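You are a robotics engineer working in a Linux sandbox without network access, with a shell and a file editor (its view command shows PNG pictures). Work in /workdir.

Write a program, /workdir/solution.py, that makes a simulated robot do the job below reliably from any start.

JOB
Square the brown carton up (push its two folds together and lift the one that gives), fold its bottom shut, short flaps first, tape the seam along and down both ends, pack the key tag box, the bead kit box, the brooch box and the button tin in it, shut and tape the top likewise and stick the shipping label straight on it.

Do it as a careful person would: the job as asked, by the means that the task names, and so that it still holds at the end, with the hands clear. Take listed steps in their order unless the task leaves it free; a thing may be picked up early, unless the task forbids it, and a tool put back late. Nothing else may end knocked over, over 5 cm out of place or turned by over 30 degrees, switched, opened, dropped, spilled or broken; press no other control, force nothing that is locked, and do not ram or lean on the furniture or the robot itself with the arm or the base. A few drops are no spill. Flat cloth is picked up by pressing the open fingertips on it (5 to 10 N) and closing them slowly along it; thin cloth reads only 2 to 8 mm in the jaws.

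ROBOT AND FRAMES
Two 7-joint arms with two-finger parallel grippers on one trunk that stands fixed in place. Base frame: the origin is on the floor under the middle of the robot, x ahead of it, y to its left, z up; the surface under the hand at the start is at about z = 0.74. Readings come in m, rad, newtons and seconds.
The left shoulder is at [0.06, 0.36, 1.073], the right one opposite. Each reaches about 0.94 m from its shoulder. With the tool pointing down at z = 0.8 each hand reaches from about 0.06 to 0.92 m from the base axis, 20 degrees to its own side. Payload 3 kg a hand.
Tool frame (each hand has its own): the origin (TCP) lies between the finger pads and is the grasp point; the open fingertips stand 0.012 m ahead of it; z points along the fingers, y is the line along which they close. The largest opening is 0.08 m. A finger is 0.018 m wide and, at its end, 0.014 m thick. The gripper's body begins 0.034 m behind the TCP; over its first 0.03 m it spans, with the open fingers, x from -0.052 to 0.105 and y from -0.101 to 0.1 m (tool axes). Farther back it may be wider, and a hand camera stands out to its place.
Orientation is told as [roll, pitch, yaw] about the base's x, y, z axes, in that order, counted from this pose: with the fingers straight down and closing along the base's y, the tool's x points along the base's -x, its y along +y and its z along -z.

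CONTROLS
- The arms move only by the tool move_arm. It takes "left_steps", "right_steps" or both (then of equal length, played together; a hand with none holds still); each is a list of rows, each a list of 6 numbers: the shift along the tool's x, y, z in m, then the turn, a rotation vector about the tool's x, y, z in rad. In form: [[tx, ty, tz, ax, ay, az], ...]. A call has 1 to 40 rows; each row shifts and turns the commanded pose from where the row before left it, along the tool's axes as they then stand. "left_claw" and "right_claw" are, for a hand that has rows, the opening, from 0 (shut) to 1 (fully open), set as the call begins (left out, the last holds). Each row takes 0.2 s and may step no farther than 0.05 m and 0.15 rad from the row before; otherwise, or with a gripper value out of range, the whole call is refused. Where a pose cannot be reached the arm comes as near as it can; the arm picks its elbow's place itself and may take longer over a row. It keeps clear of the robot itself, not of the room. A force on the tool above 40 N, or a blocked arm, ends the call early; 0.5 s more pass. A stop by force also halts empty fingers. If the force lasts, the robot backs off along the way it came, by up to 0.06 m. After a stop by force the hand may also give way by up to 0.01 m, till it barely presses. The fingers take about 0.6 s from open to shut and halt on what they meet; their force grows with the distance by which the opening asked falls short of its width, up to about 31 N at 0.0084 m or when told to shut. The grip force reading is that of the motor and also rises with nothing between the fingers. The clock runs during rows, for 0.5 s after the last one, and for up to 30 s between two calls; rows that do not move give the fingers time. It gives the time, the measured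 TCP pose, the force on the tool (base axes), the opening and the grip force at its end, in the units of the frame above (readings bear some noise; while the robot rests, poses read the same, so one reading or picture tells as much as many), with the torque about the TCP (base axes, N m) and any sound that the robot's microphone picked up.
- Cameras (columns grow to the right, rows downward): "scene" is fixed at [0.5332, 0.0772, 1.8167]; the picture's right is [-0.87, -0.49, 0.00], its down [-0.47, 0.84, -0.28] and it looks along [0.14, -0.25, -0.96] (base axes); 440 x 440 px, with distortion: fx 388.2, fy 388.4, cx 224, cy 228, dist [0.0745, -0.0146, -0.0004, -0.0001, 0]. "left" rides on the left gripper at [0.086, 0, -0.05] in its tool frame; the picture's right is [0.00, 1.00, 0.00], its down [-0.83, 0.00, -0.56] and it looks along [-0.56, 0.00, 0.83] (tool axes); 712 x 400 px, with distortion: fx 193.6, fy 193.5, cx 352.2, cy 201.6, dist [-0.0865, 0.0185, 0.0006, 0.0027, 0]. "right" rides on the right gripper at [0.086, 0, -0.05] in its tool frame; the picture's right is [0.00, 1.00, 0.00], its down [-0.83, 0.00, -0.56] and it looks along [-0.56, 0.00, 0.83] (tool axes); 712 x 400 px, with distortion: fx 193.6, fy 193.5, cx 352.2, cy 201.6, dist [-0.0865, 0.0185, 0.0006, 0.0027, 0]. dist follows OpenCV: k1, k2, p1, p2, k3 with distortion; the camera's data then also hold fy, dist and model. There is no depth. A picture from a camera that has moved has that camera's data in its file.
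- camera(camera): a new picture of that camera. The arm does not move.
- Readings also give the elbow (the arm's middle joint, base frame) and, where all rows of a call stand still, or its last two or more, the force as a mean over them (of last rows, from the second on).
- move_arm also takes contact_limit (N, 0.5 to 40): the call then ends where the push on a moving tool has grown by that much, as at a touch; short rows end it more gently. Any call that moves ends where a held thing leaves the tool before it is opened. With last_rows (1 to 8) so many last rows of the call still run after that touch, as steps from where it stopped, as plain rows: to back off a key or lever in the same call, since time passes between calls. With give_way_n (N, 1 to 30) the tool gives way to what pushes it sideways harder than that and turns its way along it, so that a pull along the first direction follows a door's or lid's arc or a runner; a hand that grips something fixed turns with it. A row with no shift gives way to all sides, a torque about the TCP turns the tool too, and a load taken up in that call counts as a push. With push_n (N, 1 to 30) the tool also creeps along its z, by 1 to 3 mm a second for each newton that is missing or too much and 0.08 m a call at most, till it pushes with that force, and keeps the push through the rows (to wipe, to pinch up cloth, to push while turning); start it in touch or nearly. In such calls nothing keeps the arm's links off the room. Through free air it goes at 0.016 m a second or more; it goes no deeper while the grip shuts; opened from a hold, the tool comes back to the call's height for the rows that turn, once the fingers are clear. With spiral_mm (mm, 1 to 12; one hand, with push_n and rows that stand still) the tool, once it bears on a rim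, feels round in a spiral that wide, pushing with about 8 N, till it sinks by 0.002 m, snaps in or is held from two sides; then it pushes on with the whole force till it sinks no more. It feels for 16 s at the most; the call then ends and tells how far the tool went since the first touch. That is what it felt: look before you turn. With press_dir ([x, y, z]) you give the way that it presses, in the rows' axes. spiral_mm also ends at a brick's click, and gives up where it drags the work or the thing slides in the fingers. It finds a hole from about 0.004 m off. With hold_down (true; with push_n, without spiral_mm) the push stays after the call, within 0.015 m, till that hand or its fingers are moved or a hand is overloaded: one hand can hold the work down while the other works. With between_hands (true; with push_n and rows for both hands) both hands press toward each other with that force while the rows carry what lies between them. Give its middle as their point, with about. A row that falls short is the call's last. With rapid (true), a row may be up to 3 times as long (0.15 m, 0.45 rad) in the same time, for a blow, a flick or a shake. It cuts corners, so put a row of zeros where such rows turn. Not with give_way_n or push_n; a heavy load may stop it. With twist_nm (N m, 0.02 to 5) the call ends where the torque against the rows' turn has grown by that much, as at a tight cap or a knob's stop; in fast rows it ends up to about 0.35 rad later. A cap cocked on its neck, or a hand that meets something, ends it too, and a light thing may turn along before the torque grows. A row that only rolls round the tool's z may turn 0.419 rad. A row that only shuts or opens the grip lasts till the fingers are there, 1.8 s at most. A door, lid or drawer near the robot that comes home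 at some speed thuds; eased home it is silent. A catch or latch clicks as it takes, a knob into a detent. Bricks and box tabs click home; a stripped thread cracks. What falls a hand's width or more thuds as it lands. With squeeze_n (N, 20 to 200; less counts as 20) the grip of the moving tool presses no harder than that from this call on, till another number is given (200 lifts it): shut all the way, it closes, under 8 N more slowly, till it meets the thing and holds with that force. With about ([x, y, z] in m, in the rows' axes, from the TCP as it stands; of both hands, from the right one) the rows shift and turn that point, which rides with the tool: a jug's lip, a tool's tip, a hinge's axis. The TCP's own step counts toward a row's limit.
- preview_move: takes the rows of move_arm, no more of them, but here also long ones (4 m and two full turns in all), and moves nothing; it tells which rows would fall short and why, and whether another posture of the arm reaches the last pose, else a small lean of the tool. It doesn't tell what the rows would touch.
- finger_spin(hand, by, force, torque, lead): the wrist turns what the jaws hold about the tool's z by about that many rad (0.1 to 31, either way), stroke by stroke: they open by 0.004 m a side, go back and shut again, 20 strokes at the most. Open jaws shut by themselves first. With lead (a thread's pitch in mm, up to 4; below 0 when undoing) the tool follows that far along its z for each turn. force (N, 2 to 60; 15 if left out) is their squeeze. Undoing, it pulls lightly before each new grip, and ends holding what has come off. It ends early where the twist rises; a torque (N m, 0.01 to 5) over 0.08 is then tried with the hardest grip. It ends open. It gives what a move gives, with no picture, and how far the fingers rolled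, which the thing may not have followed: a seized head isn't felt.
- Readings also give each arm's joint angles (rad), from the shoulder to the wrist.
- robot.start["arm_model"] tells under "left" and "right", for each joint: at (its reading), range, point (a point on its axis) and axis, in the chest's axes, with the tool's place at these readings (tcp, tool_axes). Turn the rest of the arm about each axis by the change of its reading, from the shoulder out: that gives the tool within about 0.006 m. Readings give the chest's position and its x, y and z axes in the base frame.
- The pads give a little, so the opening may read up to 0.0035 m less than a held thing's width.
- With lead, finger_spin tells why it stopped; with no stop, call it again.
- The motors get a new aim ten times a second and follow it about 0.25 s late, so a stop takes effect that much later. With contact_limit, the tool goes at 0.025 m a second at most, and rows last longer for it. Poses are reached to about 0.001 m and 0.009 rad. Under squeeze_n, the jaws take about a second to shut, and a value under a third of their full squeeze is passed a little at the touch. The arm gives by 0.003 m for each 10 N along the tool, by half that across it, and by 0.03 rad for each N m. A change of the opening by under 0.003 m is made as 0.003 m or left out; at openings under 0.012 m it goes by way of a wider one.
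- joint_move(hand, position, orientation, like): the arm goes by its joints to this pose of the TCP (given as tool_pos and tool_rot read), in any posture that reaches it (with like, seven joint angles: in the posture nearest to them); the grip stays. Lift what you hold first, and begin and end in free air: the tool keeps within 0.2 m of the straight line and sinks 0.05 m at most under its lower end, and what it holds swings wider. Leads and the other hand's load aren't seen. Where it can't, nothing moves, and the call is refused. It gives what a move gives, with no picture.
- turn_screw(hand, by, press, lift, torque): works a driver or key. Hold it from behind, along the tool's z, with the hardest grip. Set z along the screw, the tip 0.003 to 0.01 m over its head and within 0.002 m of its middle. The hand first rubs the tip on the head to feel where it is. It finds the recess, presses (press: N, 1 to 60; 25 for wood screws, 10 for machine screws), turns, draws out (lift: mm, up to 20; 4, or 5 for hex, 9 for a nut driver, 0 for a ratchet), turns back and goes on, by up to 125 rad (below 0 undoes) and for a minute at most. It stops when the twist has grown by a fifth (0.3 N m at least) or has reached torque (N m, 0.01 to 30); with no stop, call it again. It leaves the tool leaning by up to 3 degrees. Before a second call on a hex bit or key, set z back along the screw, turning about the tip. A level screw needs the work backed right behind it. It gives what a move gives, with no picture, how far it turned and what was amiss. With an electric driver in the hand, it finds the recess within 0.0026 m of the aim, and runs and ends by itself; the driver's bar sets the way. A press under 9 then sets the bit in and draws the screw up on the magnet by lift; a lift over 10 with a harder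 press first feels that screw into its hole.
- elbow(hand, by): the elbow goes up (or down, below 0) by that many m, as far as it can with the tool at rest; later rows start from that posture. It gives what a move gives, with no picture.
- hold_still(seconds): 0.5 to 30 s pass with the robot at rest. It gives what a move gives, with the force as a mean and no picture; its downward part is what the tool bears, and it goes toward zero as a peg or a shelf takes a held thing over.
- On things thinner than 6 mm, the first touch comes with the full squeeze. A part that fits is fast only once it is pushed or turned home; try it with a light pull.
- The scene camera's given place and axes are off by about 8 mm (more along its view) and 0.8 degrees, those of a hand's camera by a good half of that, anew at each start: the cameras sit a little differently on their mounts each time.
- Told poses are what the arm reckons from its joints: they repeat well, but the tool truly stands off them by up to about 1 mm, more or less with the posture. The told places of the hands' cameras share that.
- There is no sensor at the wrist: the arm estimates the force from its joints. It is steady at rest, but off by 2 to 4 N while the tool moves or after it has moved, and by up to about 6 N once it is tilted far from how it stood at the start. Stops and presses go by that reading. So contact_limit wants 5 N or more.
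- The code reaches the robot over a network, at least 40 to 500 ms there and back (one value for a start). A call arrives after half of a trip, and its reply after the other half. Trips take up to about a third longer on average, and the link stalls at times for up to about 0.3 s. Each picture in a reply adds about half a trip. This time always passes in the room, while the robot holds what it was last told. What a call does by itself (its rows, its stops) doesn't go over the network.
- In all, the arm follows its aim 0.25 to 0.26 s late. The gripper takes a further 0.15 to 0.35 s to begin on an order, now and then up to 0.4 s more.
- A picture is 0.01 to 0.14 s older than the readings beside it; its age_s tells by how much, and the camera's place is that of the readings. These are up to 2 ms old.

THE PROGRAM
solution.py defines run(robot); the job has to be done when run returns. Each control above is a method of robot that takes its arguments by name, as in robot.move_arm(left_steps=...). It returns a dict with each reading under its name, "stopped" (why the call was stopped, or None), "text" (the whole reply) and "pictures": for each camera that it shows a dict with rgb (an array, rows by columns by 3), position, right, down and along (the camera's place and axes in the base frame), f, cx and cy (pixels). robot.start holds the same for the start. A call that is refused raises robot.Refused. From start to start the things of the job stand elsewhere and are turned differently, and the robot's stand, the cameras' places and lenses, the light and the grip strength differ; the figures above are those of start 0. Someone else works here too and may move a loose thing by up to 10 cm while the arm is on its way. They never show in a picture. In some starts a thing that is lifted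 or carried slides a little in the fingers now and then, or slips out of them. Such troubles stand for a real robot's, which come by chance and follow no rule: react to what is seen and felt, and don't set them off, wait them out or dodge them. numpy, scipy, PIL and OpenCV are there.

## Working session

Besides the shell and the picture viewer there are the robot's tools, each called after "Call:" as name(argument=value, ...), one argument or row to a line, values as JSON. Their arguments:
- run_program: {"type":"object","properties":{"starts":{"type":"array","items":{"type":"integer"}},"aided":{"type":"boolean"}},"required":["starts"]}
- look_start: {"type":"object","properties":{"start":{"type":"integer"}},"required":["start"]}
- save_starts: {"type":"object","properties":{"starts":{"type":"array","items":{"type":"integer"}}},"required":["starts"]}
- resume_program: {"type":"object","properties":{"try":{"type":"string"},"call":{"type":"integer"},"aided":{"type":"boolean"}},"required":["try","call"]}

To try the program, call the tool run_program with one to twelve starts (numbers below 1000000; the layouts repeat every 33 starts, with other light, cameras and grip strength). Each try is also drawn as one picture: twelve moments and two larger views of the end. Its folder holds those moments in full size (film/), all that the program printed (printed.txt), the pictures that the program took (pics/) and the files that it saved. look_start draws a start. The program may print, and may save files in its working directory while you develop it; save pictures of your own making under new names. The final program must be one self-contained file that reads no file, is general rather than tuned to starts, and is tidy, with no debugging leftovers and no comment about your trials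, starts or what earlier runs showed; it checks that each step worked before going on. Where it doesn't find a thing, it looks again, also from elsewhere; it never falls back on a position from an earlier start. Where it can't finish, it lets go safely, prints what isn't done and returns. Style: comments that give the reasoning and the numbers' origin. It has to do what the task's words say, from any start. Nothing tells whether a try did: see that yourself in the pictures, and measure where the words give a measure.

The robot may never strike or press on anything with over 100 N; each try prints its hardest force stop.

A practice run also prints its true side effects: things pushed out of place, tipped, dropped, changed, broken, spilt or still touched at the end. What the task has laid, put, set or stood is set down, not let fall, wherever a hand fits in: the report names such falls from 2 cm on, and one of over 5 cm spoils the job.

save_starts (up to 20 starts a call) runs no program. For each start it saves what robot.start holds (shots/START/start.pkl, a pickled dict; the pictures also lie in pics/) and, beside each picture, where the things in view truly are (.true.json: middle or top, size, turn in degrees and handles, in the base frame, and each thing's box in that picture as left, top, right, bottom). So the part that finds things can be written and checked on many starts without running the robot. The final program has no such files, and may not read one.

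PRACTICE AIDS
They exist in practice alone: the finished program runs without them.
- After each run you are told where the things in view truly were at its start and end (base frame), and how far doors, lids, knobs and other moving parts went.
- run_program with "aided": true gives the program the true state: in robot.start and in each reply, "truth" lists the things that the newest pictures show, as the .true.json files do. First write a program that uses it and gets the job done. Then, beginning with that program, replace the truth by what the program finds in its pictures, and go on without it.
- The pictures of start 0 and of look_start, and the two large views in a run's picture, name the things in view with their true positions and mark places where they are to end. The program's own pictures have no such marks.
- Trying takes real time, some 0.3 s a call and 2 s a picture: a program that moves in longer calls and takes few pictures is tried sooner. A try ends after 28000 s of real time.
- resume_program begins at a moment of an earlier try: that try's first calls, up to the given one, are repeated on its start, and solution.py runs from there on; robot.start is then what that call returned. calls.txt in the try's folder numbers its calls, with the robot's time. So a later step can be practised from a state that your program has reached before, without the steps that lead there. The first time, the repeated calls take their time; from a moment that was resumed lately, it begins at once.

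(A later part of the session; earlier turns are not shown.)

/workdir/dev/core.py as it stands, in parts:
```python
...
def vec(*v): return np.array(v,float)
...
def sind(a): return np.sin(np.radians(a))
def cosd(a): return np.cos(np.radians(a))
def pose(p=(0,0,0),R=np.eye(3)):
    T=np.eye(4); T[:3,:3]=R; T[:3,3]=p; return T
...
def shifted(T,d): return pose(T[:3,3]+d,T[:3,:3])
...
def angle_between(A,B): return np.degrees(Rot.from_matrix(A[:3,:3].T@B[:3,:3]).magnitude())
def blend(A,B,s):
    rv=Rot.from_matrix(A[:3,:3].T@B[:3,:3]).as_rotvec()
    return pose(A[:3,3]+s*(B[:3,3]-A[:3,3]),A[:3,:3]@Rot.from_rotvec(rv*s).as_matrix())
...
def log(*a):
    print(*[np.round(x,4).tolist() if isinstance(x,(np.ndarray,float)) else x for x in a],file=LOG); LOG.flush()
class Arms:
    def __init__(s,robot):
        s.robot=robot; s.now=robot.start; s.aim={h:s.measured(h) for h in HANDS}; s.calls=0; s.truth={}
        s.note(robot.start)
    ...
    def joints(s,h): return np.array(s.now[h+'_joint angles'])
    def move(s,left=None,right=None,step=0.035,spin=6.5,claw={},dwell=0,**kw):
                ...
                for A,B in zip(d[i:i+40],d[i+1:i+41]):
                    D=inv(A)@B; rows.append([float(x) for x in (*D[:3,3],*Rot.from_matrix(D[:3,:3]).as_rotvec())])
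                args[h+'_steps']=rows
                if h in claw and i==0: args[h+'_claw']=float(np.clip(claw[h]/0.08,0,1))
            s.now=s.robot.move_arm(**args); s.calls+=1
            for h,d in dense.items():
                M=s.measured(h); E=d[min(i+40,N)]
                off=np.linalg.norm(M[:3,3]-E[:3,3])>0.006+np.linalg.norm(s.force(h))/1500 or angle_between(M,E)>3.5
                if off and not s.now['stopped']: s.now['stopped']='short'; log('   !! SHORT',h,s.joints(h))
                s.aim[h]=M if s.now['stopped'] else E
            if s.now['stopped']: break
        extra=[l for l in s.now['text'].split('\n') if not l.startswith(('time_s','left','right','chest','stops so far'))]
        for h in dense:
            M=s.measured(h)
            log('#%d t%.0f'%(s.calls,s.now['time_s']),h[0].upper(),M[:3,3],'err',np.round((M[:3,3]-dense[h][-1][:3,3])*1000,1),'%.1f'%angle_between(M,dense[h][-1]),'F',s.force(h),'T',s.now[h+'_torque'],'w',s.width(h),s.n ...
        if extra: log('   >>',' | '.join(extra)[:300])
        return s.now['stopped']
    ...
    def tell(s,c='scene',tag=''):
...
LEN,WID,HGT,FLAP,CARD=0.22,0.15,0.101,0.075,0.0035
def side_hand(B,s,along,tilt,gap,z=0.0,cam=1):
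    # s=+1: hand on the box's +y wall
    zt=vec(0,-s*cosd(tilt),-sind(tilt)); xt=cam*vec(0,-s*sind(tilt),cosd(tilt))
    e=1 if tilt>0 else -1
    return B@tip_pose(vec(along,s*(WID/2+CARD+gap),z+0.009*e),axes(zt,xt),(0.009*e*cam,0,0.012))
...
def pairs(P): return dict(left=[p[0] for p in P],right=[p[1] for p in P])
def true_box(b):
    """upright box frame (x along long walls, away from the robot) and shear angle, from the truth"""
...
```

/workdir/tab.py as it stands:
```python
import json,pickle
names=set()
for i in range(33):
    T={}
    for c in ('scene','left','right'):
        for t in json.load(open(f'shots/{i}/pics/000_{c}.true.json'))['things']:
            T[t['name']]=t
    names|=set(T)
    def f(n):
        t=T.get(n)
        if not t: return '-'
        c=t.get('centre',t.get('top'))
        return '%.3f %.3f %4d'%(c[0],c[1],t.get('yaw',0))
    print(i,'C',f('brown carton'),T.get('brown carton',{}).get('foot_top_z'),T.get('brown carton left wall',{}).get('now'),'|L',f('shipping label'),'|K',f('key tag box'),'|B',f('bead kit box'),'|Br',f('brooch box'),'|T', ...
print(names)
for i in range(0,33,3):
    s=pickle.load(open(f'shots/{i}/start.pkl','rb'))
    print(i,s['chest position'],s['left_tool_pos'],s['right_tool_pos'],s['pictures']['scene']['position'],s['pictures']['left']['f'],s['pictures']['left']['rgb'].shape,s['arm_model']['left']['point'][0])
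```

```bash
cd /workdir && cat dev/e11.py && echo ------------- && cat dev/e9.py && echo ----------- && cat dev/e3.py && echo ---------- && cat kt.py dev/kin.py dev/cam.py last.sh v.py
```

```text
def run(robot):
    b=Arms(robot)
    b.move(left=shifted(b.aim['left'],vec(0,0.05,0.15)),right=shifted(b.aim['right'],vec(0,-0.05,0.15)))
    b.tell()
    B,th=true_box(b); log(B[:3,3],B[:3,0],th)
    def both(B,th,splay=0,back=0,lift=0): return shifted(flap_grip(B,1,th,splay,back=back),UP*lift),shifted(flap_grip(B,-1,th,splay,back=back),UP*lift)
    def oblique(B,th,s,lean,back):
        G=flap_grip(B,s,th,0); return about(G[:3,3],B[:3,0],-s*lean)@G@pose((0,0,-back))
    b.move(left=oblique(B,th,1,25,0.10),right=oblique(B,th,-1,25,0.10),claw={'left':0.06,'right':0.06})
    log(b.joints('left'),b.joints('right'))
    b.move(left=oblique(B,th,1,25,0.0),right=oblique(B,th,-1,25,0.0),step=0.015)
    b.move(**pairs([both(B,th,25)]),step=0.005,claw={'left':0,'right':0},dwell=2); b.tell()
    B2=pose((0.62,-0.17,B[2,3]+0.003),np.eye(3))
    b.move(**pairs([both(blend(B,B2,k/3),th+(90-th)*k/3,30) for k in (1,2,3)]),step=0.01); b.tell()
    for top in (140,150,160):
        b.move(**pairs([both(B2,a,30) for a in range(100,top+1,10)]),step=0.015); b.tell()
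        b.move(**pairs([both(B2,a,30) for a in range(top-10,89,-10)]),step=0.015)
        B3=shifted(B2,-UP*0.003)
        b.move(**pairs([both(B3,90,30)]),step=0.003)
        b.move(left=oblique(B3,90,1,25,0.0),right=oblique(B3,90,-1,25,0.0),claw={'left':0.06,'right':0.06},step=0.005,dwell=5); b.tell('scene','free %d'%top)
        if top<160:
            B,th=true_box(b)
            b.move(left=oblique(B,th,1,25,0.0),right=oblique(B,th,-1,25,0.0),step=0.015)
            b.move(**pairs([both(B,th,25)]),step=0.005,claw={'left':0,'right':0},dwell=2)
            b.move(**pairs([both(blend(B,B2,k/3),th+(90-th)*k/3,30) for k in (1,2,3)]),step=0.01)
    b.move(left=oblique(B3,90,1,25,0.1),right=oblique(B3,90,-1,25,0.1)); b.tell()
-------------
def run(robot):
    b=Arms(robot)
    t=b.truth['brown carton']
    C=pose((*t['centre'][:2],TABLE),Rz(t['yaw']))   # x: left fold -> right fold, y: to the top flaps
    ex=C[:3,0]; ey=C[:3,1]
    def Lp(x,z): return tip_pose(at(C,(x,0,z)),axes(-UP,-ex),(-0.009,0,0.012))
    def Rp(x,z,tilt):
        R=axes(-UP*cosd(tilt)-ex*sind(tilt),-ex)
        return tip_pose(at(C,(x,0,z+0.018*sind(max(tilt,0)))),R,(0.009,0,0.012))
    b.move(left=Lp(-0.122,0.08),right=Rp(0.275,0.08,0),claw={'left':0.04,'right':0.04})
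    b.move(left=Lp(-0.122,0.001),right=Rp(0.275,0.001,0),step=0.01)
    b.move(left=Lp(-0.111+0.003,0.001),right=Rp(0.261-0.003,0.001,0),step=0.004)
    z=0.04
    xl=0.261-np.sqrt(0.372**2-z**2)
    b.move(left=Lp(xl+0.003,0.001+z),right=Rp(0.261-0.003,0.001,0),step=0.005)
    for pre in (0.006,0.008,0.010,0.012,0.014):
        b.move(left=Lp(xl+pre,0.001+z),right=Rp(0.261-pre,0.001,0),step=0.004); b.tell()
    def shift(a): return 0.11*(1-cosd(a))
    def at_angle(a,pre=0.004):
        sh=shift(a)
        return Lp(0.111+pre-sh-0.222*cosd(a),0.22*sind(a)-0.002),Rp(0.261-pre-sh+CARD*sind(a),0.001,max(0,a-28))
    b.move(**pairs([at_angle(20,0.010),at_angle(30,0.005)]),step=0.01); b.tell()
    b.move(**pairs([at_angle(a) for a in (40,50,60)]),step=0.01); b.tell()
    TH=80
    b.move(**pairs([at_angle(70,0.003),at_angle(TH,0.002)]),step=0.01); b.tell(); b.tell('right')
    b.move(right=shifted(b.aim['right'],ex*0.01+UP*0.002),step=0.003); b.tell()
    b.move(right=shifted(b.aim['right'],ex*0.05+UP*0.08))
    xb=-ex*cosd(TH)+UP*sind(TH); yb=-ex*sind(TH)-UP*cosd(TH)
    B=pose(at(C,(0.111-shift(TH)+WID/2,0,CARD))+xb*LEN/2,np.column_stack([xb,yb,-ey]))
    log('B',B[:3,3])
    pre=flap_grip(B,-1,TH,0,back=0.07)
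    b.move(right=[shifted(pre,ex*0.1+UP*0.03),pre],claw={'right':0.06}); log(b.joints('right')); b.tell('right')
    b.move(right=flap_grip(B,-1,TH),step=0.015)
    b.grip('right',0); b.tell()
    b.move(left=shifted(b.aim['left'],UP*0.03-ex*0.03),step=0.01); b.tell()
    b.move(left=pose((0.5,0.2,1.1),R0))
    B1=shifted(B,UP*0.10); Bu=pose((0.6,-0.17,0.95),np.eye(3))
    b.move(right=flap_grip(B1,-1,TH),step=0.015); b.tell()
    b.move(right=[flap_grip(blend(B1,Bu,k/10),-1,TH) for k in range(1,11)],step=0.02,spin=5); b.tell()
    Bd=pose((0.6,-0.17,TABLE+FLAP+HGT/2),np.eye(3))
    b.move(right=flap_grip(Bd,-1,TH),step=0.01); b.tell()
    for n in b.fresh: log(b.truth[n]) if 'wall' in n else 0
-----------
def run(robot):
    b=Arms(robot)
    t=b.truth['brown carton']
    C=pose((*t['centre'][:2],TABLE),Rz(t['yaw']))   # x: left fold -> right fold, y: to the top flaps
    ex=C[:3,0]; ey=C[:3,1]
    def Lp(x,z,tilt):   # camera outward
        R=axes(-UP*cosd(tilt)+ex*sind(tilt),-ex)
        return tip_pose(at(C,(x,0,z)),R,(-0.009,0,0.012))
    def Rp(x,z,tilt):   # camera inward
        R=axes(-UP*cosd(tilt)-ex*sind(tilt),-ex)
        return tip_pose(at(C,(x,0,z+0.018*sind(tilt))),R,(0.009,0,0.012))
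    b.move(left=Lp(-0.122,0.08,0),right=Rp(0.275,0.08,0),claw={'left':0.04,'right':0.04})
    b.move(left=Lp(-0.122,0.001,0),right=Rp(0.275,0.001,0),step=0.01)
    b.move(left=Lp(-0.111+0.003,0.001,0),right=Rp(0.261-0.003,0.001,0),step=0.004)
    # small lift, then growing push
    z=0.03
    xl=0.261-np.sqrt(0.372**2-z**2)
    for pre in (0.003,0.006,0.008,0.010,0.012,0.014):
        b.move(left=Lp(xl+pre,0.001+z,0),right=Rp(0.261-pre,0.001,0),step=0.004)
    b.tell('scene')
    def at_angle(a,pre=0.004):
        sh=0.22*(1-cosd(a))*0.5
        return Lp(0.111+pre-sh-0.222*cosd(a),0.001+0.22*sind(a)-0.004,0),Rp(0.261-pre-sh,0.001,max(0,a-35))
    def goto(seq,pre=0.004):
        P=[at_angle(a,pre) for a in seq]
        b.move(left=[p[0] for p in P],right=[p[1] for p in P],step=0.01)
    goto([25,30]); b.tell(); goto([40,50,60]); b.tell('scene','60')
    b.wait(10); log(b.force('left'),b.force('right')); b.tell('scene','held')
    goto([50,40]);goto([30]); b.tell(); goto([20],0.002); b.tell()
    b.move(left=shifted(b.aim['left'],-0.04*ex),step=0.005);b.tell('scene','free')
    b.wait(10); b.tell('scene','free 10 s')
    b.tell('right'); b.tell('left')
----------
import os; os.chdir('/workdir/tmp')
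exec(open('/workdir/dev/core.py').read()); exec(open('/workdir/dev/kin.py').read())
S=pickle.load(open('/workdir/shots/1/start.pkl','rb'))
CH={h:Chain(S['arm_model'][h]) for h in HANDS}
np.set_printoptions(precision=2,suppress=True,linewidth=160)
def track(h,path,q=None,show=1,name=''):
    c=CH[h]; q=c.q0 if q is None else q
    T=c.fk(q)[0]; worst=0; mm=9
    for k,B in enumerate(path):
        n=max(1,int(max(np.linalg.norm(B[:3,3]-T[:3,3])/0.04,angle_between(T,B)/10)))
        for i in range(n):
            q,e=c.ik(blend(T,B,(i+1)/n),q,iters=14)
            worst=max(worst,e); mm=min(mm,c.margin(q).min())
        q,e=c.ik(B,q,iters=30); T=B
        if show:
            M,P,Ax=c.fk(q); print(name,h,k,q,'err %.3f'%e,'margin %.2f j%d'%(c.margin(q).min(),c.margin(q).argmin()+1),'elbow',P[3],'wrist',P[4])
    return q,worst,mm
exec(open('/workdir/dev/cam.py').read())
def loadview(f):
    f=f if f.startswith('/') else '/workdir/'+f
    d=json.load(open(f.replace('.png','.json'))); d['rgb']=np.array(Image.open(f).convert('RGB')); return View(d)
def grid(im,xr,yr,res,st=0.02,flip=True):
    im=im.copy()
    if flip: im=np.ascontiguousarray(im[::-1])
    H=im.shape[0]; o=im.copy()
    for x in np.arange(np.ceil(xr[0]/st)*st,xr[1],st):
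        u=int(round((x-xr[0])/res)); cv2.line(o,(u,0),(u,H),(255,255,255),1); cv2.putText(im,'%d'%round(x*1000),(u+2,10),0,0.33,(255,255,0),1)
    for y in np.arange(np.ceil(yr[0]/st)*st,yr[1],st):
        v=int(round((y-yr[0])/res)); v=H-1-v if flip else v; cv2.line(o,(0,v),(im.shape[1],v),(255,255,255),1); cv2.putText(im,'%d'%round(y*1000),(2,v-2),0,0.33,(255,255,0),1)
    return cv2.addWeighted(im,0.8,o,0.2,0)
def save(name,im): Image.fromarray(im).save('/workdir/tmp/'+name)
def best(h,T,n=12,seed=0):
    c=CH[h]; rng=np.random.default_rng(seed); out=[]
    for i in range(n):
        q0=c.q0 if i==0 else np.clip(c.q0+rng.normal(0,0.9,7),c.lo,c.hi)
        q,e=c.ik(T,q0,iters=70)
        if e<1e-3: out.append((c.margin(q).min(),q))
    out.sort(key=lambda x:-x[0]); return out
class Chain:
    def __init__(s,m,chest=vec(0,0,1.073)):
        s.q0=np.array(m['at']); s.lo,s.hi=np.array(m['range']).T
        s.pts=np.array(m['point'])+chest; s.ax=np.array(m['axis']); s.ax/=np.linalg.norm(s.ax,axis=1)[:,None]
        R=np.array(m['tool_axes']).T; u,_,v=np.linalg.svd(R); s.T0=pose(np.array(m['tcp'])+chest,u@v)
    def fk(s,q):
        T=np.eye(4); P=[];Ax=[]
        Rs=Rot.from_rotvec(s.ax*(q-s.q0)[:,None]).as_matrix()
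        for i in range(7):
            P.append(T[:3,:3]@s.pts[i]+T[:3,3]); Ax.append(T[:3,:3]@s.ax[i])
            T=T@pose(s.pts[i]-Rs[i]@s.pts[i],Rs[i])
        return T@s.T0,np.array(P),np.array(Ax)
    def ik(s,T,q,iters=60,null=0.3):
        q=np.array(q,float); mid=(s.lo+s.hi)/2; half=(s.hi-s.lo)/2
        for it in range(iters):
            M,P,Ax=s.fk(q)
            e=np.r_[T[:3,3]-M[:3,3],0.3*Rot.from_matrix(T[:3,:3]@M[:3,:3].T).as_rotvec()]
            J=np.vstack([np.cross(Ax,M[:3,3]-P).T,0.3*Ax.T])
            Jp=J.T@np.linalg.inv(J@J.T+1e-4*np.eye(6))
            u=(q-mid)/half
            g=-u**5/half
            dq=Jp@e
            if it<iters-8: dq=dq+(np.eye(7)-Jp@J)@g*null
            n=np.abs(dq).max()
            q=np.clip(q+dq*min(1,0.3/max(n,1e-9)),s.lo,s.hi)
        return q,np.linalg.norm(e)
    def margin(s,q): return np.minimum(q-s.lo,s.hi-q)
class View:
    def __init__(s,pic):
        s.rgb=np.asarray(pic['rgb']); s.p=np.array(pic['position'],float)
        u,_,v=np.linalg.svd(np.array([pic['right'],pic['down'],pic['along']],float)); s.R=u@v
        s.K=np.array([[pic['f'],0,pic['cx']],[0,pic.get('fy',pic['f']),pic['cy']],[0,0,1.]])
        s.dist=np.array(pic.get('dist',np.zeros(5)),float)
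    def project(s,P):
        q=(np.asarray(P,float)-s.p)@s.R.T
        z=np.where(q[...,2]>1e-3,q[...,2],np.nan)
        x,y=q[...,0]/z,q[...,1]/z; r2=x*x+y*y; k1,k2,p1,p2,k3=s.dist
        g=1+r2*(k1+r2*(k2+r2*k3))
        u=x*g+2*p1*x*y+p2*(r2+2*x*x); v=y*g+p1*(r2+2*y*y)+2*p2*x*y
        return np.stack([s.K[0,0]*u+s.K[0,2],s.K[1,1]*v+s.K[1,2]],-1)
    def rays(s,px):
        px=np.asarray(px,float).reshape(-1,1,2)
        n=cv2.undistortPointsIter(px,s.K,s.dist,None,None,(cv2.TERM_CRITERIA_COUNT,30,0)).reshape(-1,2)
        return np.c_[n,np.ones(len(n))]@s.R
    def on_level(s,px,z):
        d=s.rays(px); return s.p+d*((z-s.p[2])/d[:,2])[:,None]
    def plan(s,T,xr,yr,res):
        X,Y=np.meshgrid(np.arange(xr[0],xr[1],res),np.arange(yr[0],yr[1],res))
        uv=np.nan_to_num(s.project(at(T,np.stack([X,Y,0*X],-1))),nan=-9).astype(np.float32)
        return cv2.remap(s.rgb,uv[...,0],uv[...,1],cv2.INTER_LINEAR)
#!/bin/bash
R=$(ls -dt /workdir/runs/* | head -1); echo $R
import sys, numpy as np
from PIL import Image, ImageDraw
# usage: v.py out cols scale file[:x0,y0,x1,y1][:r180] ...
out,cols,scale=sys.argv[1],int(sys.argv[2]),float(sys.argv[3])
ims=[]
for f in sys.argv[4:]:
    p=f.split(':'); im=Image.open(p[0]).convert('RGB')
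    for q in p[1:]:
        if q[0]=='r': im=im.rotate(int(q[1:]),expand=True)
        else: im=im.crop(tuple(map(int,q.split(','))))
    im=im.resize((int(im.width*scale),int(im.height*scale)),Image.LANCZOS)
    ImageDraw.Draw(im).text((3,3),p[0].split('/')[-1],fill='yellow')
    ims.append(im)
w=max(i.width for i in ims);h=max(i.height for i in ims)
o=Image.new('RGB',(w*cols,h*((len(ims)+cols-1)//cols)))
for k,i in enumerate(ims): o.paste(i,(w*(k%cols),h*(k//cols)))
o.save(out)
```

View /workdir/start0/pics/000_scene.png

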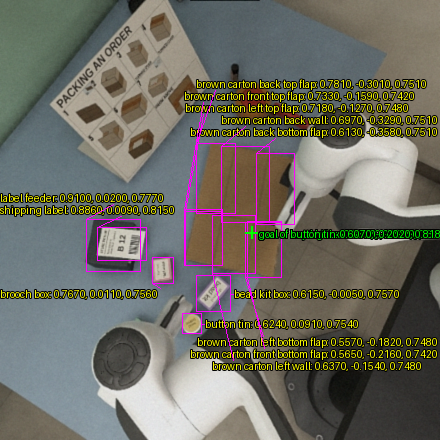

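```bash
cd /workdir && cat dev/e10.py; echo -----; cat dev/e8.py; echo ----; cat runs/016_start4/log.txt | cut -c1-220 | tail -60; ls runs/016_start4 runs/016_start4/film; python3 tab.py | head -40
```

```text
def run(robot):
    b=Arms(robot)
    t=b.truth['brown carton']
    C=pose((*t['centre'][:2],TABLE),Rz(t['yaw']))
    ex=C[:3,0]; ey=C[:3,1]
    def P(x,y,z,tilt,s):
        R=axes(-UP*cosd(tilt)-s*ex*sind(tilt),-s*ex)
        return tip_pose(at(C,(x,y,z)),R,(0.009,0,0.012))
    b.move(left=P(-0.07,0,0.05,25,-1),right=P(0.2,0,0.05,0,1),claw={'left':0.06,'right':0.04})
    b.move(left=P(-0.07,0,0.014,25,-1),right=P(0.2,0,0.016,0,1),step=0.01)
    # one hand drags: which slips first
    b.move(right=P(0.2,0,0.004,0,1),step=0.003)
    for y in (0.01,0.02,0.01,0.0): b.move(right=P(0.2,y,0.004,0,1),step=0.003)
    b.tell()
    b.move(right=P(0.2,0.02,0.004,0,1),step=0.003); b.tell()
    b.move(right=P(0.2,0.0,0.004,0,1),step=0.003); b.tell()
    b.move(left=P(-0.07,0,-0.004,25,-1),step=0.003)
    for tilt in (0,22):
        log('tilt',tilt)
        b.move(right=P(0.2,0,0.02,tilt,1))
        b.move(right=P(0.2,0,0.006,tilt,1),step=0.003)
        for x in (0.19,0.18,0.17,0.18,0.19,0.20): b.move(right=P(x,0,0.006,tilt,1),step=0.003)
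    b.tell()
-----
def run(robot):
    b=Arms(robot)
    ex=Rz(-99)[:,0]; ey=Rz(-99)[:,1]
    Cp=vec(0.561, -0.243, 0.744)
    mid=Cp-ex*WID/2; mid[2]=TABLE+CARD+LEN/2
    B=pose(mid,np.column_stack([UP,-ex,-ey]))
    def both(B,gap,along=0.04,tilt=22,gl=0,shear=0): return dict(left=side_hand(B,1,along+shear,tilt,gap+gl),right=side_hand(B,-1,along-shear,tilt,gap))
    b.move(left=shifted(b.aim['left'],-ex*0.012),right=shifted(b.aim['right'],ex*0.012),step=0.004)
    b.aim={h:b.measured(h) for h in HANDS}
    b.move(**both(B,0.003),step=0.004)
    b.move(**both(B,-0.004),step=0.004); b.tell()
    Bu=pose((0.6,-0.19,0.93),np.eye(3))
    B1=shifted(B,UP*0.075)
    b.move(**both(B1,-0.004),step=0.01); b.tell()
    for k in range(1,7):
        X=blend(B1,Bu,k/6)
        b.move(**both(X,-0.004),step=0.01,spin=3); b.tell(); log('   expected',at(X,(0,WID/2+CARD/2,0)))
----
#1 t87 L [0.583, -0.0687, 0.8841] err [-1.3, -4.6, -0.3] 0.4 F [-4.3, 0.0, 3.9] T [0.25, 0.09, 0.36] w 0.0799 0.1
#1 t87 R [0.5522, -0.2676, 0.8933] err [0.8, 4.5, 0.0] 0.2 F [-2.1, 1.5, 1.7] T [-0.08, 0.01, -0.31] w 0.0799 0.1
#2 t88 L [0.5821, -0.0736, 0.8931] err [-0.6, -0.3, -0.4] 0.6 F [-3.8, 0.2, 3.3] T [0.08, 0.2, 0.26] w 0.0799 0.1
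#2 t88 R [0.5526, -0.2631, 0.8938] err [-0.0, -0.2, 0.3] 0.2 F [-2.9, 0.4, 0.8] T [-0.02, -0.16, -0.21] w 0.0799 0.1
#3 t89 L [0.5834, -0.0759, 0.8926] err [1.8, 4.3, -0.9] 0.7 F [-3.3, 7.6, 3.6] T [0.12, 0.27, 0.38] w 0.0799 0.0
#3 t89 R [0.5533, -0.26, 0.8937] err [-0.4, -4.0, 0.2] 0.4 F [-3.6, -7.6, 2.5] T [-0.04, -0.4, -0.18] w 0.0796 0.1
  TRUTH#4  babo=-0 bato=-0 bawa=91 brown carton [0.588, -0.094, 0.855] yaw -98.0 tilt 90 frbo=0 frto=1 lebo=0 leto=0 lewa=89 ribo=1 riwa=89
#5 t91 L [0.584, -0.0762, 0.9675] err [2.4, 4.0, -1.0] 0.7 F [-2.4, 6.5, 2.3] T [0.1, 0.18, 0.13] w 0.0799 0.0
#5 t91 R [0.5531, -0.2602, 0.9685] err [-0.6, -4.2, 0.0] 0.4 F [-2.6, -6.4, 1.1] T [-0.13, -0.18, -0.26] w 0.0796 0.0
  TRUTH#6  babo=-0 bato=-0 bawa=91 brown carton [0.588, -0.094, 0.93] yaw -110.0 tilt 90 frbo=0 frto=1 lebo=0 leto=0 lewa=89 red tape gun [0.596, -0.574, 0.769] yaw 10.0 tilt 0 ribo=1 riwa=89
#7 t93 L [0.5962, -0.0798, 0.9662] err [1.6, 4.5, -0.9] 0.5 F [-2.8, 7.0, 3.2] T [0.05, 0.2, 0.18] w 0.0799 0.0
#7 t93 R [0.5702, -0.2645, 0.9707] err [-0.6, -3.9, 0.4] 0.3 F [-2.9, -6.3, 0.5] T [-0.29, -0.16, -0.12] w 0.0799 0.0
  TRUTH#8  babo=-0 bato=-0 bawa=91 brown carton [0.591, -0.097, 0.929] yaw 177.0 tilt 89 frbo=0 frto=1 lebo=0 leto=0 lewa=89 ribo=1 rito=1 riwa=89
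   expected [0.5875, -0.0964, 0.9274]
#9 t95 L [0.6093, -0.0838, 0.9634] err [2.4, 4.3, -0.2] 0.7 F [-2.6, 7.0, 3.9] T [0.21, 0.22, 0.33] w 0.0799 0.1
#9 t95 R [0.5878, -0.2691, 0.9688] err [-0.0, -4.1, 0.0] 0.3 F [-4.0, -6.7, -0.1] T [-0.22, -0.26, -0.23] w 0.0799 0.0
  TRUTH#10  babo=-0 bato=-0 bawa=92 brown carton [0.595, -0.1, 0.928] yaw 177.0 tilt 88 frbo=0 frto=1 lebo=0 leto=0 lewa=88 ribo=1 riwa=88
   expected [0.59, -0.0997, 0.9268]
#11 t97 L [0.6201, -0.0878, 0.9577] err [2.1, 3.9, -0.6] 0.4 F [-1.6, 6.6, 2.8] T [0.23, 0.06, -0.03] w 0.0799 0.0
#11 t97 R [0.6036, -0.2737, 0.9644] err [-0.4, -4.7, 0.3] 0.3 F [-3.3, -6.5, -0.6] T [-0.17, -0.27, 0.03] w 0.0799 0.0
  TRUTH#12  babo=-0 bato=-0 bawa=92 brown carton [0.597, -0.104, 0.927] yaw 178.0 tilt 88 frbo=0 frto=1 lebo=0 leto=0 lewa=88 ribo=1 riwa=88
   expected [0.5924, -0.103, 0.9268]
#13 t99 L [0.628, -0.0948, 0.9515] err [0.6, 0.2, 0.1] 0.5 F [-1.9, 0.6, 3.6] T [0.25, 0.0, 0.09] w 0.0799 0.0
#13 t99 R [0.6185, -0.2732, 0.9563] err [-0.1, -0.5, -0.2] 0.4 F [-2.5, 0.6, -0.3] T [-0.04, -0.23, -0.17] w 0.0799 0.1
  TRUTH#14  babo=-0 bato=0 bawa=110 brown carton [0.601, -0.113, 0.918] yaw 180.0 tilt 83 frbo=0 frto=1 lebo=0 leto=0 lewa=70 ribo=1 rito=1 riwa=70
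   expected [0.5947, -0.1064, 0.9273]
#15 t100 L [0.6352, -0.0974, 0.9434] err [0.4, 0.7, -0.1] 0.5 F [-2.7, 0.9, 4.3] T [0.14, -0.07, 0.15] w 0.0799 0.0
#15 t100 R [0.6308, -0.2756, 0.9472] err [0.1, 0.4, 0.6] 0.1 F [-1.5, 1.9, -0.3] T [0.03, -0.14, -0.13] w 0.0799 0.0
  TRUTH#16  babo=0 bato=0 bawa=118 brown carton [0.697, -0.123, 0.866] yaw 175.0 tilt 90 frbo=0 frto=1 lebo=0 leto=0 lewa=62 ribo=1 rito=1 riwa=62
   expected [0.5972, -0.1098, 0.9284]
#17 t102 L [0.6405, -0.1007, 0.9349] err [0.5, 0.3, -0.3] 0.4 F [-3.1, -0.3, 4.8] T [0.25, -0.09, 0.11] w 0.0799 0.0
#17 t102 R [0.6396, -0.2787, 0.9351] err [-0.4, 0.3, -0.1] 0.4 F [-1.4, 1.5, -0.4] T [0.1, -0.18, 0.12] w 0.0799 0.1
  TRUTH#18  babo=0 bato=0 bawa=118 brown carton [0.696, -0.125, 0.866] yaw 176.0 tilt 90 frbo=0 frto=1 lebo=0 lewa=62 ribo=1 rito=1 riwa=62
   expected [0.6, -0.1132, 0.93]
runs/016_start4:
calls.txt
film
film.png
log.txt
pics
printed.txt
solution.py

runs/016_start4/film:
00_85s.png
01_89s.png
02_91s.png
03_91s.png
04_93s.png
05_95s.png
06_97s.png
07_99s.png
08_100s.png
09_100s.png
10_102s.png
11_102s.png
0 C 0.649 -0.188  -71 [0.74, 0.743] 2.0 |L 0.886 0.009  -65 |K 0.736 0.196   87 |B 0.615 -0.005   81 |Br 0.767 0.011  -52 |T 0.624 0.091   59
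1 C 0.634 -0.112  -68 [0.74, 0.743] 2.0 |L 0.860 0.084  -86 |K 0.692 0.117   17 |B 0.558 0.233   63 |Br 0.580 0.118 -141 |T 0.818 0.276  -49
2 C 0.661 -0.155  -60 [0.74, 0.743] 2.0 |L 0.852 0.069 -110 |K 0.599 0.080  -76 |B 0.647 0.270   99 |Br 0.834 0.202   87 |T 0.717 0.073 -156
3 C 0.631 -0.115 -113 [0.74, 0.743] 2.0 |L 0.782 0.137 -100 |K 0.579 0.136  -80 |B 0.465 0.003  -80 |Br 0.550 0.260 -169 |T 0.681 0.151  155
4 C 0.578 -0.154  -99 [0.74, 0.743] 2.0 |L 0.746 0.017 -105 |K 0.502 0.026  -16 |B 0.460 0.125  -90 |Br 0.652 0.025   80 |T 0.568 0.123  123
5 C 0.660 -0.056  -68 [0.74, 0.743] 2.0 |L 0.882 0.167 -104 |K 0.610 0.170  -15 |B 0.768 0.143   32 |Br 0.655 0.369   38 |T 0.668 0.250    3
6 C 0.589 -0.212  -79 [0.74, 0.743] 2.0 |L 0.805 0.056  -75 |K 0.690 -0.015   26 |B 0.508 0.109  -82 |Br 0.595 0.210   49 |T 0.521 -0.004  141
7 C - None 2.0 |L 0.689 0.215 -117 |K 0.441 0.171   57 |B 0.469 0.315  -94 |Br 0.581 0.299    6 |T 0.543 0.189  -79
8 C 0.568 -0.082  -78 [0.74, 0.743] 2.0 |L 0.762 0.050  -62 |K 0.420 0.081   98 |B 0.473 0.211  -25 |Br 0.612 0.276  -90 |T 0.563 0.095  -68
9 C 0.622 -0.173   17 [0.74, 0.743] 2.0 |L 0.781 0.131  -94 |K 0.607 0.346  -96 |B 0.540 0.166  138 |Br 0.694 0.132  110 |T 0.498 -0.017   19
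10 C 0.594 -0.226  -67 [0.74, 0.743] 2.0 |L 0.814 0.008  -76 |K 0.576 -0.011  161 |B 0.530 0.211  -56 |Br 0.671 0.087  -18 |T 0.679 -0.012  -99
11 C 0.632 -0.051  -92 [0.74, 0.743] 2.0 |L 0.700 0.172 -106 |K 0.444 0.015  122 |B 0.550 0.157  -25 |Br 0.577 0.270  -11 |T 0.428 0.228  -70
12 C 0.653 -0.021  -71 [0.74, 0.743] 2.0 |L 0.849 0.174 -122 |K 0.553 0.148 -172 |B 0.560 0.263  106 |Br 0.636 0.378  -22 |T 0.652 0.150  110
13 C 0.625 -0.175  -90 [0.74, 0.743] 2.0 |L 0.760 0.040  -90 |K 0.713 0.140   -6 |B 0.518 -0.006   67 |Br 0.457 0.146   78 |T 0.597 0.182  148
14 C 0.646 -0.165 -107 [0.74, 0.743] 2.0 |L 0.775 0.070  -53 |K 0.534 0.022    6 |B 0.543 0.127  -76 |Br 0.668 0.098   91 |T 0.660 0.017   -1
15 C 0.623 -0.202  -93 [0.74, 0.743] 2.0 |L 0.835 0.037 -117 |K 0.573 0.063   80 |B 0.567 0.178   12 |Br 0.735 0.208  -22 |T 0.725 0.060   59
16 C 0.652 -0.139 -104 [0.74, 0.743] 2.0 |L 0.816 0.067  -58 |K 0.551 0.067  151 |B 0.658 0.201 -176 |Br 0.695 0.092  142 |T 0.543 0.277   33
17 C 0.719 -0.185  -95 [0.74, 0.743] 2.0 |L 0.657 0.158  -63 |K 0.540 -0.035   29 |B 0.464 0.138   68 |Br 0.554 0.152   80 |T 0.684 0.034 -147
18 C - None 2.0 |L 0.760 0.140  -90 |K 0.496 0.105  123 |B 0.536 0.214   97 |Br 0.605 0.191   95 |T 0.641 0.284 -106
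19 C 0.616 -0.253  -77 [0.74, 0.743] 2.0 |L 0.820 -0.062  -71 |K 0.531 -0.008  -65 |B 0.541 0.203 -135 |Br 0.617 0.103   -2 |T 0.640 -0.046  -79
20 C 0.625 -0.125  -90 [0.74, 0.743] 2.0 |L 0.760 0.090  -90 |K 0.530 0.239  -70 |B 0.520 0.145    5 |Br 0.638 0.029  -48 |T 0.477 0.045 -124
21 C 0.707 -0.031 -102 [0.74, 0.743] 2.0 |L 0.875 0.167  -75 |K 0.560 0.020 -102 |B 0.631 0.213 -175 |Br 0.744 0.255 -164 |T 0.744 0.151  -95
22 C 0.625 -0.259 -107 [0.74, 0.743] 2.0 |L 0.803 -0.114  -88 |K 0.592 -0.057  -94 |B 0.511 -0.003   90 |Br 0.635 0.088  129 |T 0.708 -0.091  103
23 C 0.610 -0.097 -107 [0.74, 0.743] 2.0 |L 0.687 0.120  -74 |K 0.517 0.303   15 |B 0.518 0.179  -78 |Br 0.663 0.306   27 |T 0.591 0.084 -167
24 C 0.699 -0.113 -114 [0.74, 0.743] 2.0 |L 0.858 0.010  -71 |K 0.556 0.239 -166 |B 0.554 0.092   32 |Br 0.767 0.210  -55 |T 0.699 0.064 -104
25 C 0.725 -0.225  -90 [0.74, 0.743] 2.0 |L 0.860 -0.010  -90 |K 0.656 -0.020  -90 |B 0.612 0.111  145 |Br 0.717 0.073  101 |T 0.737 -0.034  102
26 C 0.638 -0.250 -100 [0.74, 0.743] 2.0 |L 0.845 -0.038  -98 |K 0.595 0.030  -42 |B 0.587 0.153  -98 |Br 0.695 0.173  -61 |T 0.730 -0.003  -63
27 C 0.554 -0.038  -96 [0.74, 0.743] 2.0 |L 0.734 0.165 -109 |K 0.443 0.172   -3 |B 0.438 0.326 -143 |Br 0.577 0.305   28 |T 0.574 0.139  -33
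28 C 0.755 -0.244  -84 [0.74, 0.743] 2.0 |L 0.855 0.085 -119 |K 0.609 -0.012  138 |B 0.638 0.109  -98 |Br 0.730 0.141 -125 |T 0.732 -0.053 -153
29 C 0.569 -0.147  -78 [0.74, 0.743] 2.0 |L 0.767 0.078  -96 |K 0.553 0.052   79 |B 0.555 0.177   98 |Br 0.638 0.228   52 |T 0.639 0.074   69
30 C 0.741 -0.207  -92 [0.74, 0.743] 2.0 |L 0.802 0.032 -115 |K 0.555 0.058  -12 |B 0.488 0.217   62 |Br 0.672 0.095 -162 |T 0.511 -0.102  -38
31 C 0.633 -0.201  -91 [0.74, 0.743] 2.0 |L 0.772 0.032 -118 |K 0.527 0.025  155 |B 0.646 -0.035 -170 |Br 0.589 0.158   76 |T 0.512 0.135 -170
32 C 0.594 -0.150  -72 [0.74, 0.743] 2.0 |L 0.768 0.139  -75 |K 0.519 0.068   71 |B 0.493 0.175  166 |Br 0.615 0.236  108 |T 0.652 0.079 -118
{'button tin', 'brown carton', 'label feeder', 'brown carton right bottom flap', 'brown carton left wall', 'brown carton left bottom flap', 'red tape gun', 'brooch box', 'brown carton front top flap', 'brown carton back bottom flap', 'brown carton back wall', 'shipping label', 'brown carton back top flap', 'brown carton front bottom flap', 'key tag box', 'brown carton left top flap', 'brown carton inside', 'brown carton right wall', 'bead kit box'}
0 [0.0, 0.0, 1.0731] [0.6273, 0.1596, 1.0513] [0.5371, -0.2519, 1.0351] [0.5332 0.0772 1.8167] 193.6 (400, 712, 3) [0.06, 0.36, 0.0]
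3 [0.0001, -0.0, 1.0729] [0.6446, 0.2406, 0.9757] [0.6351, -0.2312, 1.0192] [ 0.5127 -0.0545  1.7681] 193.6 (400, 712, 3) [0.06, 0.36, 0.0]
6 [0.0002, 0.0001, 1.0731] [0.5082, 0.0942, 0.9814] [0.5917, -0.3067, 1.0475] [0.4068 0.0109 1.7475] 193.6 (400, 712, 3) [0.06, 0.36, 0.0]
9 [0.0, -0.0, 1.0729] [0.5176, 0.1763, 0.98] [0.5382, -0.2174, 1.0583] [ 0.5461 -0.0418  1.8161] 193.6 (400, 712, 3) [0.06, 0.36, 0.0]
12 [0.0002, -0.0002, 1.073] [0.4725, 0.3544, 1.0768] [0.5724, -0.1561, 1.0697] [ 0.6027 -0.151   1.8168] 193.6 (400, 712, 3) [0.06, 0.36, 0.0]
15 [-0.0, -0.0001, 1.0732] [0.6464, 0.1974, 1.0712] [0.6039, -0.2323, 1.0746] [ 0.793  -0.7411  1.5433] 193.6 (400, 712, 3) [0.06, 0.36, 0.0]
```

```bash
cd /workdir && python3 - <<'E'
s=open('dev/core.py').read()
s=s.replace("""if off and not s.now['stopped']: s.now['stopped']='short'; log('   !! SHORT',h,s.joints(h))""","""if off and not s.now['stopped']:
                    s.now['stopped']='short'; log('   !! SHORT',h,s.joints(h),M[:3,3],E[:3,3],angle_between(M,E))
                    if s.strict: raise RuntimeError('short')""")
s=s.replace("s.calls=0; s.truth={}","s.calls=0; s.truth={}; s.strict=True")
s+='''
def wall_hands(B,th,gap,u=0.05,tilt=22,z=0.0):
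    d=vec(cosd(th),sind(th)-1,0)*WID/2
    return side_hand(B@pose(d),1,u,tilt,gap,z),side_hand(B@pose(-d),-1,-u,tilt,gap,z)
'''
open('dev/core.py','w').write(s)
E
cat > dev/e12.py <<'E'
def run(robot):
    b=Arms(robot)
    b.move(left=shifted(b.aim['left'],vec(0,0.04,0.0)),right=shifted(b.aim['right'],vec(0,-0.04,0.0)))
    b.tell()
    B,th=true_box(b); log(B[:3,3],B[:3,0],th)
    b.move(**pairs([wall_hands(B,th,0.02)]),step=0.02)
    b.move(**pairs([wall_hands(B,th,-0.004)]),step=0.004); b.tell()
    B2=pose((0.62,-0.17,B[2,3]),np.eye(3))
    b.move(**pairs([wall_hands(blend(B,B2,k/4),th+(90-th)*k/4,-0.004) for k in (1,2,3,4)]),step=0.01); b.tell()
    for top in (140,150,160):
        b.move(**pairs([wall_hands(B2,a,-0.003) for a in range(100,top+1,10)]),step=0.01); b.tell()
        b.move(**pairs([wall_hands(B2,a,-0.003) for a in range(top-10,89,-10)]),step=0.01); b.tell()
        b.move(**pairs([wall_hands(B2,90,0.03)]),step=0.005); b.tell('scene','free %d'%top)
        B,th=true_box(b); log(B[:3,3],B[:3,0],th)
        if top<160:
            b.move(**pairs([wall_hands(B,th,0.02)]),step=0.02)
            b.move(**pairs([wall_hands(B,th,-0.004)]),step=0.004)
            b.move(**pairs([wall_hands(blend(B,B2,k/4),th+(90-th)*k/4,-0.004) for k in (1,2,3,4)]),step=0.01)
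E
cat dev/core.py dev/e12.py > solution.py
```

```text
(no output)
```

Call:
resume_program(
  try="016_start4",
  call=77,
  aided=true,
)

```text
start 4: the program crashed; ended at 134 s after 23 calls; force stops 0; side effects: none; picture: runs/019_start4/film.png
truly, at the start (base frame, m): brown carton middle [0.578, -0.154, 0.742], turned -99.0 degrees; key tag box middle [0.502, 0.026, 0.754], turned -16.0 degrees; brown carton inside top [0.533, -0.147, 0.818], turned -99.0 degrees; bead kit box middle [0.46, 0.125, 0.757], turned -90.0 degrees; brooch box middle [0.652, 0.025, 0.756], turned 80.0 degrees; button tin middle [0.568, 0.123, 0.754], turned 123.0 degrees; shipping label middle [0.746, 0.017, 0.815], turned -105.0 degrees; brown carton back wall middle [0.554, -0.302, 0.751], turned to 178.0 degrees (shut 90.0, open 0.0); brown carton back top flap middle [0.642, -0.316, 0.751], turned to 0.0 degrees (shut 90.0, open 0.0); brown carton back bottom flap middle [0.467, -0.288, 0.751], turned to 0.0 degrees (shut 90.0, open 0.0); brown carton front top flap middle [0.665, -0.168, 0.742], turned to 0.0 degrees (shut 90.0, open 0.0); brown carton left wall middle [0.583, -0.119, 0.748], turned to 2.0 degrees (shut 90.0, open 0.0); brown carton front bottom flap middle [0.49, -0.14, 0.742], turned to 0.0 degrees (shut 90.0, open 0.0); brown carton left top flap middle [0.667, -0.132, 0.748], turned to 0.0 degrees (shut 90.0, open 0.0); label feeder middle [0.771, 0.01, 0.777], turned -105.0 degrees; red tape gun middle [0.596, -0.574, 0.769], turned 10.0 degrees
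truly, at the end (base frame, m): brown carton middle [0.733, -0.128, 0.866], turned 160.0 degrees; key tag box middle [0.502, 0.026, 0.754], turned -16.0 degrees; brown carton inside top [0.707, -0.2, 0.911], turned 160.0 degrees; bead kit box middle [0.46, 0.125, 0.757], turned -90.0 degrees; brooch box middle [0.652, 0.025, 0.756], turned 80.0 degrees; button tin middle [0.568, 0.123, 0.754], turned 123.0 degrees; shipping label middle [0.746, 0.017, 0.815], turned -105.0 degrees; brown carton back wall middle [0.607, -0.215, 0.866], turned to 126.5 degrees (shut 90.0, open 0.0); brown carton front bottom flap middle [0.733, -0.128, 0.955], turned to 0.3 degrees (shut 90.0, open 0.0); brown carton front top flap middle [0.733, -0.128, 0.778], turned to 0.3 degrees (shut 90.0, open 0.0); brown carton back bottom flap middle [0.607, -0.215, 0.955], turned to 0.2 degrees (shut 90.0, open 0.0); brown carton right wall middle [0.565, -0.133, 0.866], turned to 53.5 degrees (shut 90.0, open 0.0); brown carton back top flap middle [0.607, -0.215, 0.778], turned to 0.2 degrees (shut 90.0, open 0.0); brown carton left wall middle [0.774, -0.21, 0.866], turned to 53.5 degrees (shut 90.0, open 0.0); brown carton right bottom flap middle [0.565, -0.133, 0.951], turned to 0.7 degrees (shut 90.0, open 0.0); label feeder middle [0.771, 0.01, 0.777], turned -105.0 degrees
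truly, parts that move: brown carton back wall turns from 90 (shut) to 0 (open) degrees: 178 at the start, 117.8 to 178 on the way, 126.5 at the end; brown carton back top flap turns from 90 (shut) to 0 (open) degrees: 0 at the start, 0 to 0.2 on the way, 0.2 at the end; brown carton back bottom flap turns from 90 (shut) to 0 (open) degrees: 0 at the start, 0 to 0.2 on the way, 0.2 at the end; brown carton front top flap turns from 90 (shut) to 0 (open) degrees: 0 at the start, 0 to 1.4 on the way, 0.3 at the end; brown carton left wall turns from 90 (shut) to 0 (open) degrees: 2 at the start, 2 to 62.2 on the way, 53.5 at the end; brown carton front bottom flap turns from 90 (shut) to 0 (open) degrees: 0 at the start, 0 to 0.4 on the way, 0.3 at the end; brown carton left top flap turns from 90 (shut) to 0 (open) degrees: 0 at the start, 0 to 1.4 on the way, 1.4 at the end; brown carton right bottom flap turns from 90 (shut) to 0 (open) degrees: 0.8 at the start, 0.7 to 0.8 on the way, 0.7 at the end
Traceback (most recent call last):
  File "solution.py", line 136, in run
    b.move(**pairs([wall_hands(B,th,0.02)]),step=0.02)
    ~~~~~~^^^^^^^^^^^^^^^^^^^^^^^^^^^^^^^^^^^^^^^^^^^^
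  File "solution.py", line 70, in move
    if s.strict: raise RuntimeError('short')
                 ^^^^^^^^^^^^^^^^^^^^^^^^^^^
RuntimeError: short
```

```bash
cd /workdir && R=$(./last.sh); echo $R; cut -c1-200 $R/log.txt
```

```text
/workdir/runs/019_start4
#1 t103 L [0.6402, -0.061, 0.9354] err [-0.4, -0.3, 0.5] 0.1 F [-2.5, -0.8, 3.4] T [0.21, -0.18, 0.19] w 0.0799 0.1
#1 t103 R [0.6398, -0.3187, 0.9353] err [0.0, 0.1, 0.1] 0.1 F [-1.7, 1.0, 2.2] T [-0.03, -0.08, -0.17] w 0.0799 0.1
  TRUTH#2  babo=0 bato=0 bawa=118 brown carton [0.696, -0.125, 0.866] yaw 176.0 tilt 90 frbo=0 frto=1 lebo=0 lewa=62 ribo=1 rito=1 riwa=62
[0.6565, -0.1905, 0.866] [0.9967, -0.0815, -0.0] 62.9898
#3 t105 L [0.7484, -0.0924, 0.8719] err [-0.4, 0.5, 0.7] 0.3 F [-3.3, -0.9, 4.2] T [0.42, -0.15, 0.19] w 0.0799 0.1
#3 t105 R [0.5646, -0.2882, 0.8722] err [0.4, -0.1, 1.0] 0.2 F [-0.9, 1.2, 0.7] T [0.11, -0.17, 0.0] w 0.0799 0.0
#4 t107 L [0.7467, -0.1162, 0.8714] err [-0.2, 0.6, 0.2] 0.4 F [-1.5, 2.4, 4.6] T [0.21, -0.06, 0.14] w 0.0799 0.1
#4 t107 R [0.5666, -0.2648, 0.8718] err [0.5, -0.6, 0.6] 0.1 F [-2.5, -2.6, 0.7] T [0.21, -0.45, -0.27] w 0.0799 0.0
  TRUTH#5  babo=0 bato=0 bawa=120 brown carton [0.7, -0.129, 0.866] yaw 173.0 tilt 90 frbo=0 frto=0 lebo=0 lewa=60 ribo=1 riwa=60
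#6 t110 L [0.6699, -0.0812, 0.8717] err [-0.1, -0.2, 0.5] 0.2 F [-2.9, -0.6, 2.6] T [0.15, -0.19, 0.18] w 0.0799 0.1
#6 t110 R [0.5704, -0.259, 0.8716] err [0.4, -0.0, 0.4] 0.5 F [-1.9, 0.7, 0.7] T [-0.13, -0.42, -0.19] w 0.0799 0.1
  TRUTH#7  babo=0 bato=0 bawa=119 brown carton [0.693, -0.115, 0.866] yaw 173.0 tilt 90 frbo=0 frto=0 lewa=61 ribo=1 rito=1 riwa=61
#8 t113 L [0.6123, -0.1065, 0.8716] err [-0.2, 0.3, 0.4] 0.2 F [-3.3, 1.6, 4.3] T [0.2, -0.03, 0.34] w 0.0799 0.0
#8 t113 R [0.6276, -0.2328, 0.8715] err [0.1, 0.4, 0.3] 0.4 F [-1.6, -0.7, 1.1] T [-0.08, -0.23, -0.24] w 0.0799 0.0
  TRUTH#9  babo=0 bato=0 bawa=143 brown carton [0.7, -0.123, 0.866] yaw 180.0 tilt 90 frbo=0 frto=0 lebo=0 lewa=37 ribo=1 rito=1 riwa=37
#10 t115 L [0.6695, -0.0803, 0.8712] err [-0.5, -0.3, 0.0] 0.2 F [-4.0, -0.1, 3.7] T [0.24, -0.15, 0.33] w 0.0799 0.1
#10 t115 R [0.5705, -0.26, 0.8713] err [0.5, -0.0, 0.1] 0.5 F [-0.7, 0.0, 0.4] T [0.27, -0.04, 0.05] w 0.0799 0.1
  TRUTH#11  babo=0 bato=0 bawa=119 brown carton [0.698, -0.111, 0.866] yaw 173.0 tilt 90 frbo=0 frto=0 lewa=61 ribo=1 rito=1 riwa=61
#12 t117 L [0.6697, -0.047, 0.8715] err [-0.3, 0.0, 0.3] 0.2 F [-2.9, -1.5, 3.8] T [0.17, -0.16, 0.28] w 0.0799 0.1
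#12 t117 R [0.57, -0.2933, 0.8712] err [0.0, -0.3, 0.0] 0.4 F [-1.2, 2.3, 0.3] T [-0.07, 0.03, -0.09] w 0.0799 0.1
  TRUTH#13 free 140 babo=0 bato=0 bawa=119 brown carton [0.698, -0.111, 0.866] yaw 173.0 tilt 90 frbo=0 frto=0 lewa=61 ribo=1 rito=1 riwa=61
[0.6535, -0.173, 0.866] [0.9907, -0.1363, -0.0] 61.5408
#14 t119 L [0.7521, -0.0825, 0.8708] err [-0.5, -0.8, -0.4] 0.4 F [-3.3, -1.4, 3.5] T [0.27, -0.13, 0.19] w 0.0799 0.0
#14 t119 R [0.5552, -0.2647, 0.8711] err [0.8, -0.4, -0.1] 0.2 F [-1.2, 1.0, 1.4] T [0.01, -0.17, -0.15] w 0.0799 0.0
#15 t121 L [0.7494, -0.1045, 0.8711] err [0.1, 1.0, -0.1] 0.3 F [-0.2, 2.4, 5.3] T [0.2, 0.11, 0.08] w 0.0796 0.1
#15 t121 R [0.558, -0.2414, 0.8716] err [0.3, -0.9, 0.4] 0.2 F [-2.4, -1.2, -0.3] T [0.01, -0.34, -0.19] w 0.0799 0.0
#16 t124 L [0.6696, -0.0808, 0.8709] err [-0.4, 0.2, -0.3] 0.3 F [-2.4, -1.0, 4.1] T [0.27, -0.01, 0.13] w 0.0799 0.2
#16 t124 R [0.5704, -0.2595, 0.8717] err [0.4, -0.5, 0.5] 0.2 F [-2.0, 0.5, 1.1] T [-0.12, -0.28, -0.12] w 0.0799 0.1
#17 t127 L [0.6051, -0.1171, 0.871] err [0.1, 0.4, -0.2] 0.2 F [-2.6, 0.2, 3.8] T [0.28, 0.01, 0.23] w 0.0799 0.1
#17 t127 R [0.6358, -0.2228, 0.8707] err [0.8, -0.3, -0.5] 0.2 F [-2.3, 0.3, -0.1] T [-0.05, -0.41, -0.17] w 0.0799 0.0
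  TRUTH#18  babo=0 bato=0 bawa=153 brown carton [0.703, -0.134, 0.866] yaw 180.0 tilt 90 frbo=0 frto=0 lebo=0 lewa=27 ribo=1 rito=1 riwa=27
#19 t130 L [0.6699, -0.0797, 0.8704] err [-0.1, 0.3, -0.8] 0.1 F [-4.3, -0.5, 4.3] T [0.3, -0.03, 0.31] w 0.0799 0.3
#19 t130 R [0.5703, -0.26, 0.8709] err [0.3, -0.0, -0.3] 0.3 F [-1.3, 0.8, 0.5] T [0.21, -0.22, -0.05] w 0.0799 0.1
  TRUTH#20  babo=0 bato=0 bawa=127 brown carton [0.734, -0.131, 0.868] yaw 161.0 tilt 91 frbo=0 frto=0 ribo=1 rito=1 riwa=53
#21 t132 L [0.6701, -0.0469, 0.8713] err [0.1, 0.1, 0.1] 0.3 F [-3.5, -1.8, 3.7] T [0.31, -0.18, 0.19] w 0.0799 0.0
#21 t132 R [0.5706, -0.293, 0.8711] err [0.6, -0.0, -0.1] 0.3 F [-0.2, 1.4, 0.3] T [0.07, -0.03, -0.02] w 0.0799 0.0
  TRUTH#22 free 150 babo=0 bato=0 bawa=126 brown carton [0.733, -0.128, 0.866] yaw 160.0 tilt 90 frbo=0 frto=0 lewa=54 ribo=1 rito=1 riwa=54
[0.67, -0.1715, 0.866] [0.9352, -0.3541, -0.0] 54.6042
   !! SHORT left [0.412, 1.421, -0.152, 0.532, 1.398, 1.375, 1.241] [0.7581, -0.0934, 0.8708] [0.7925, -0.1119, 0.8712] 5.7502
```

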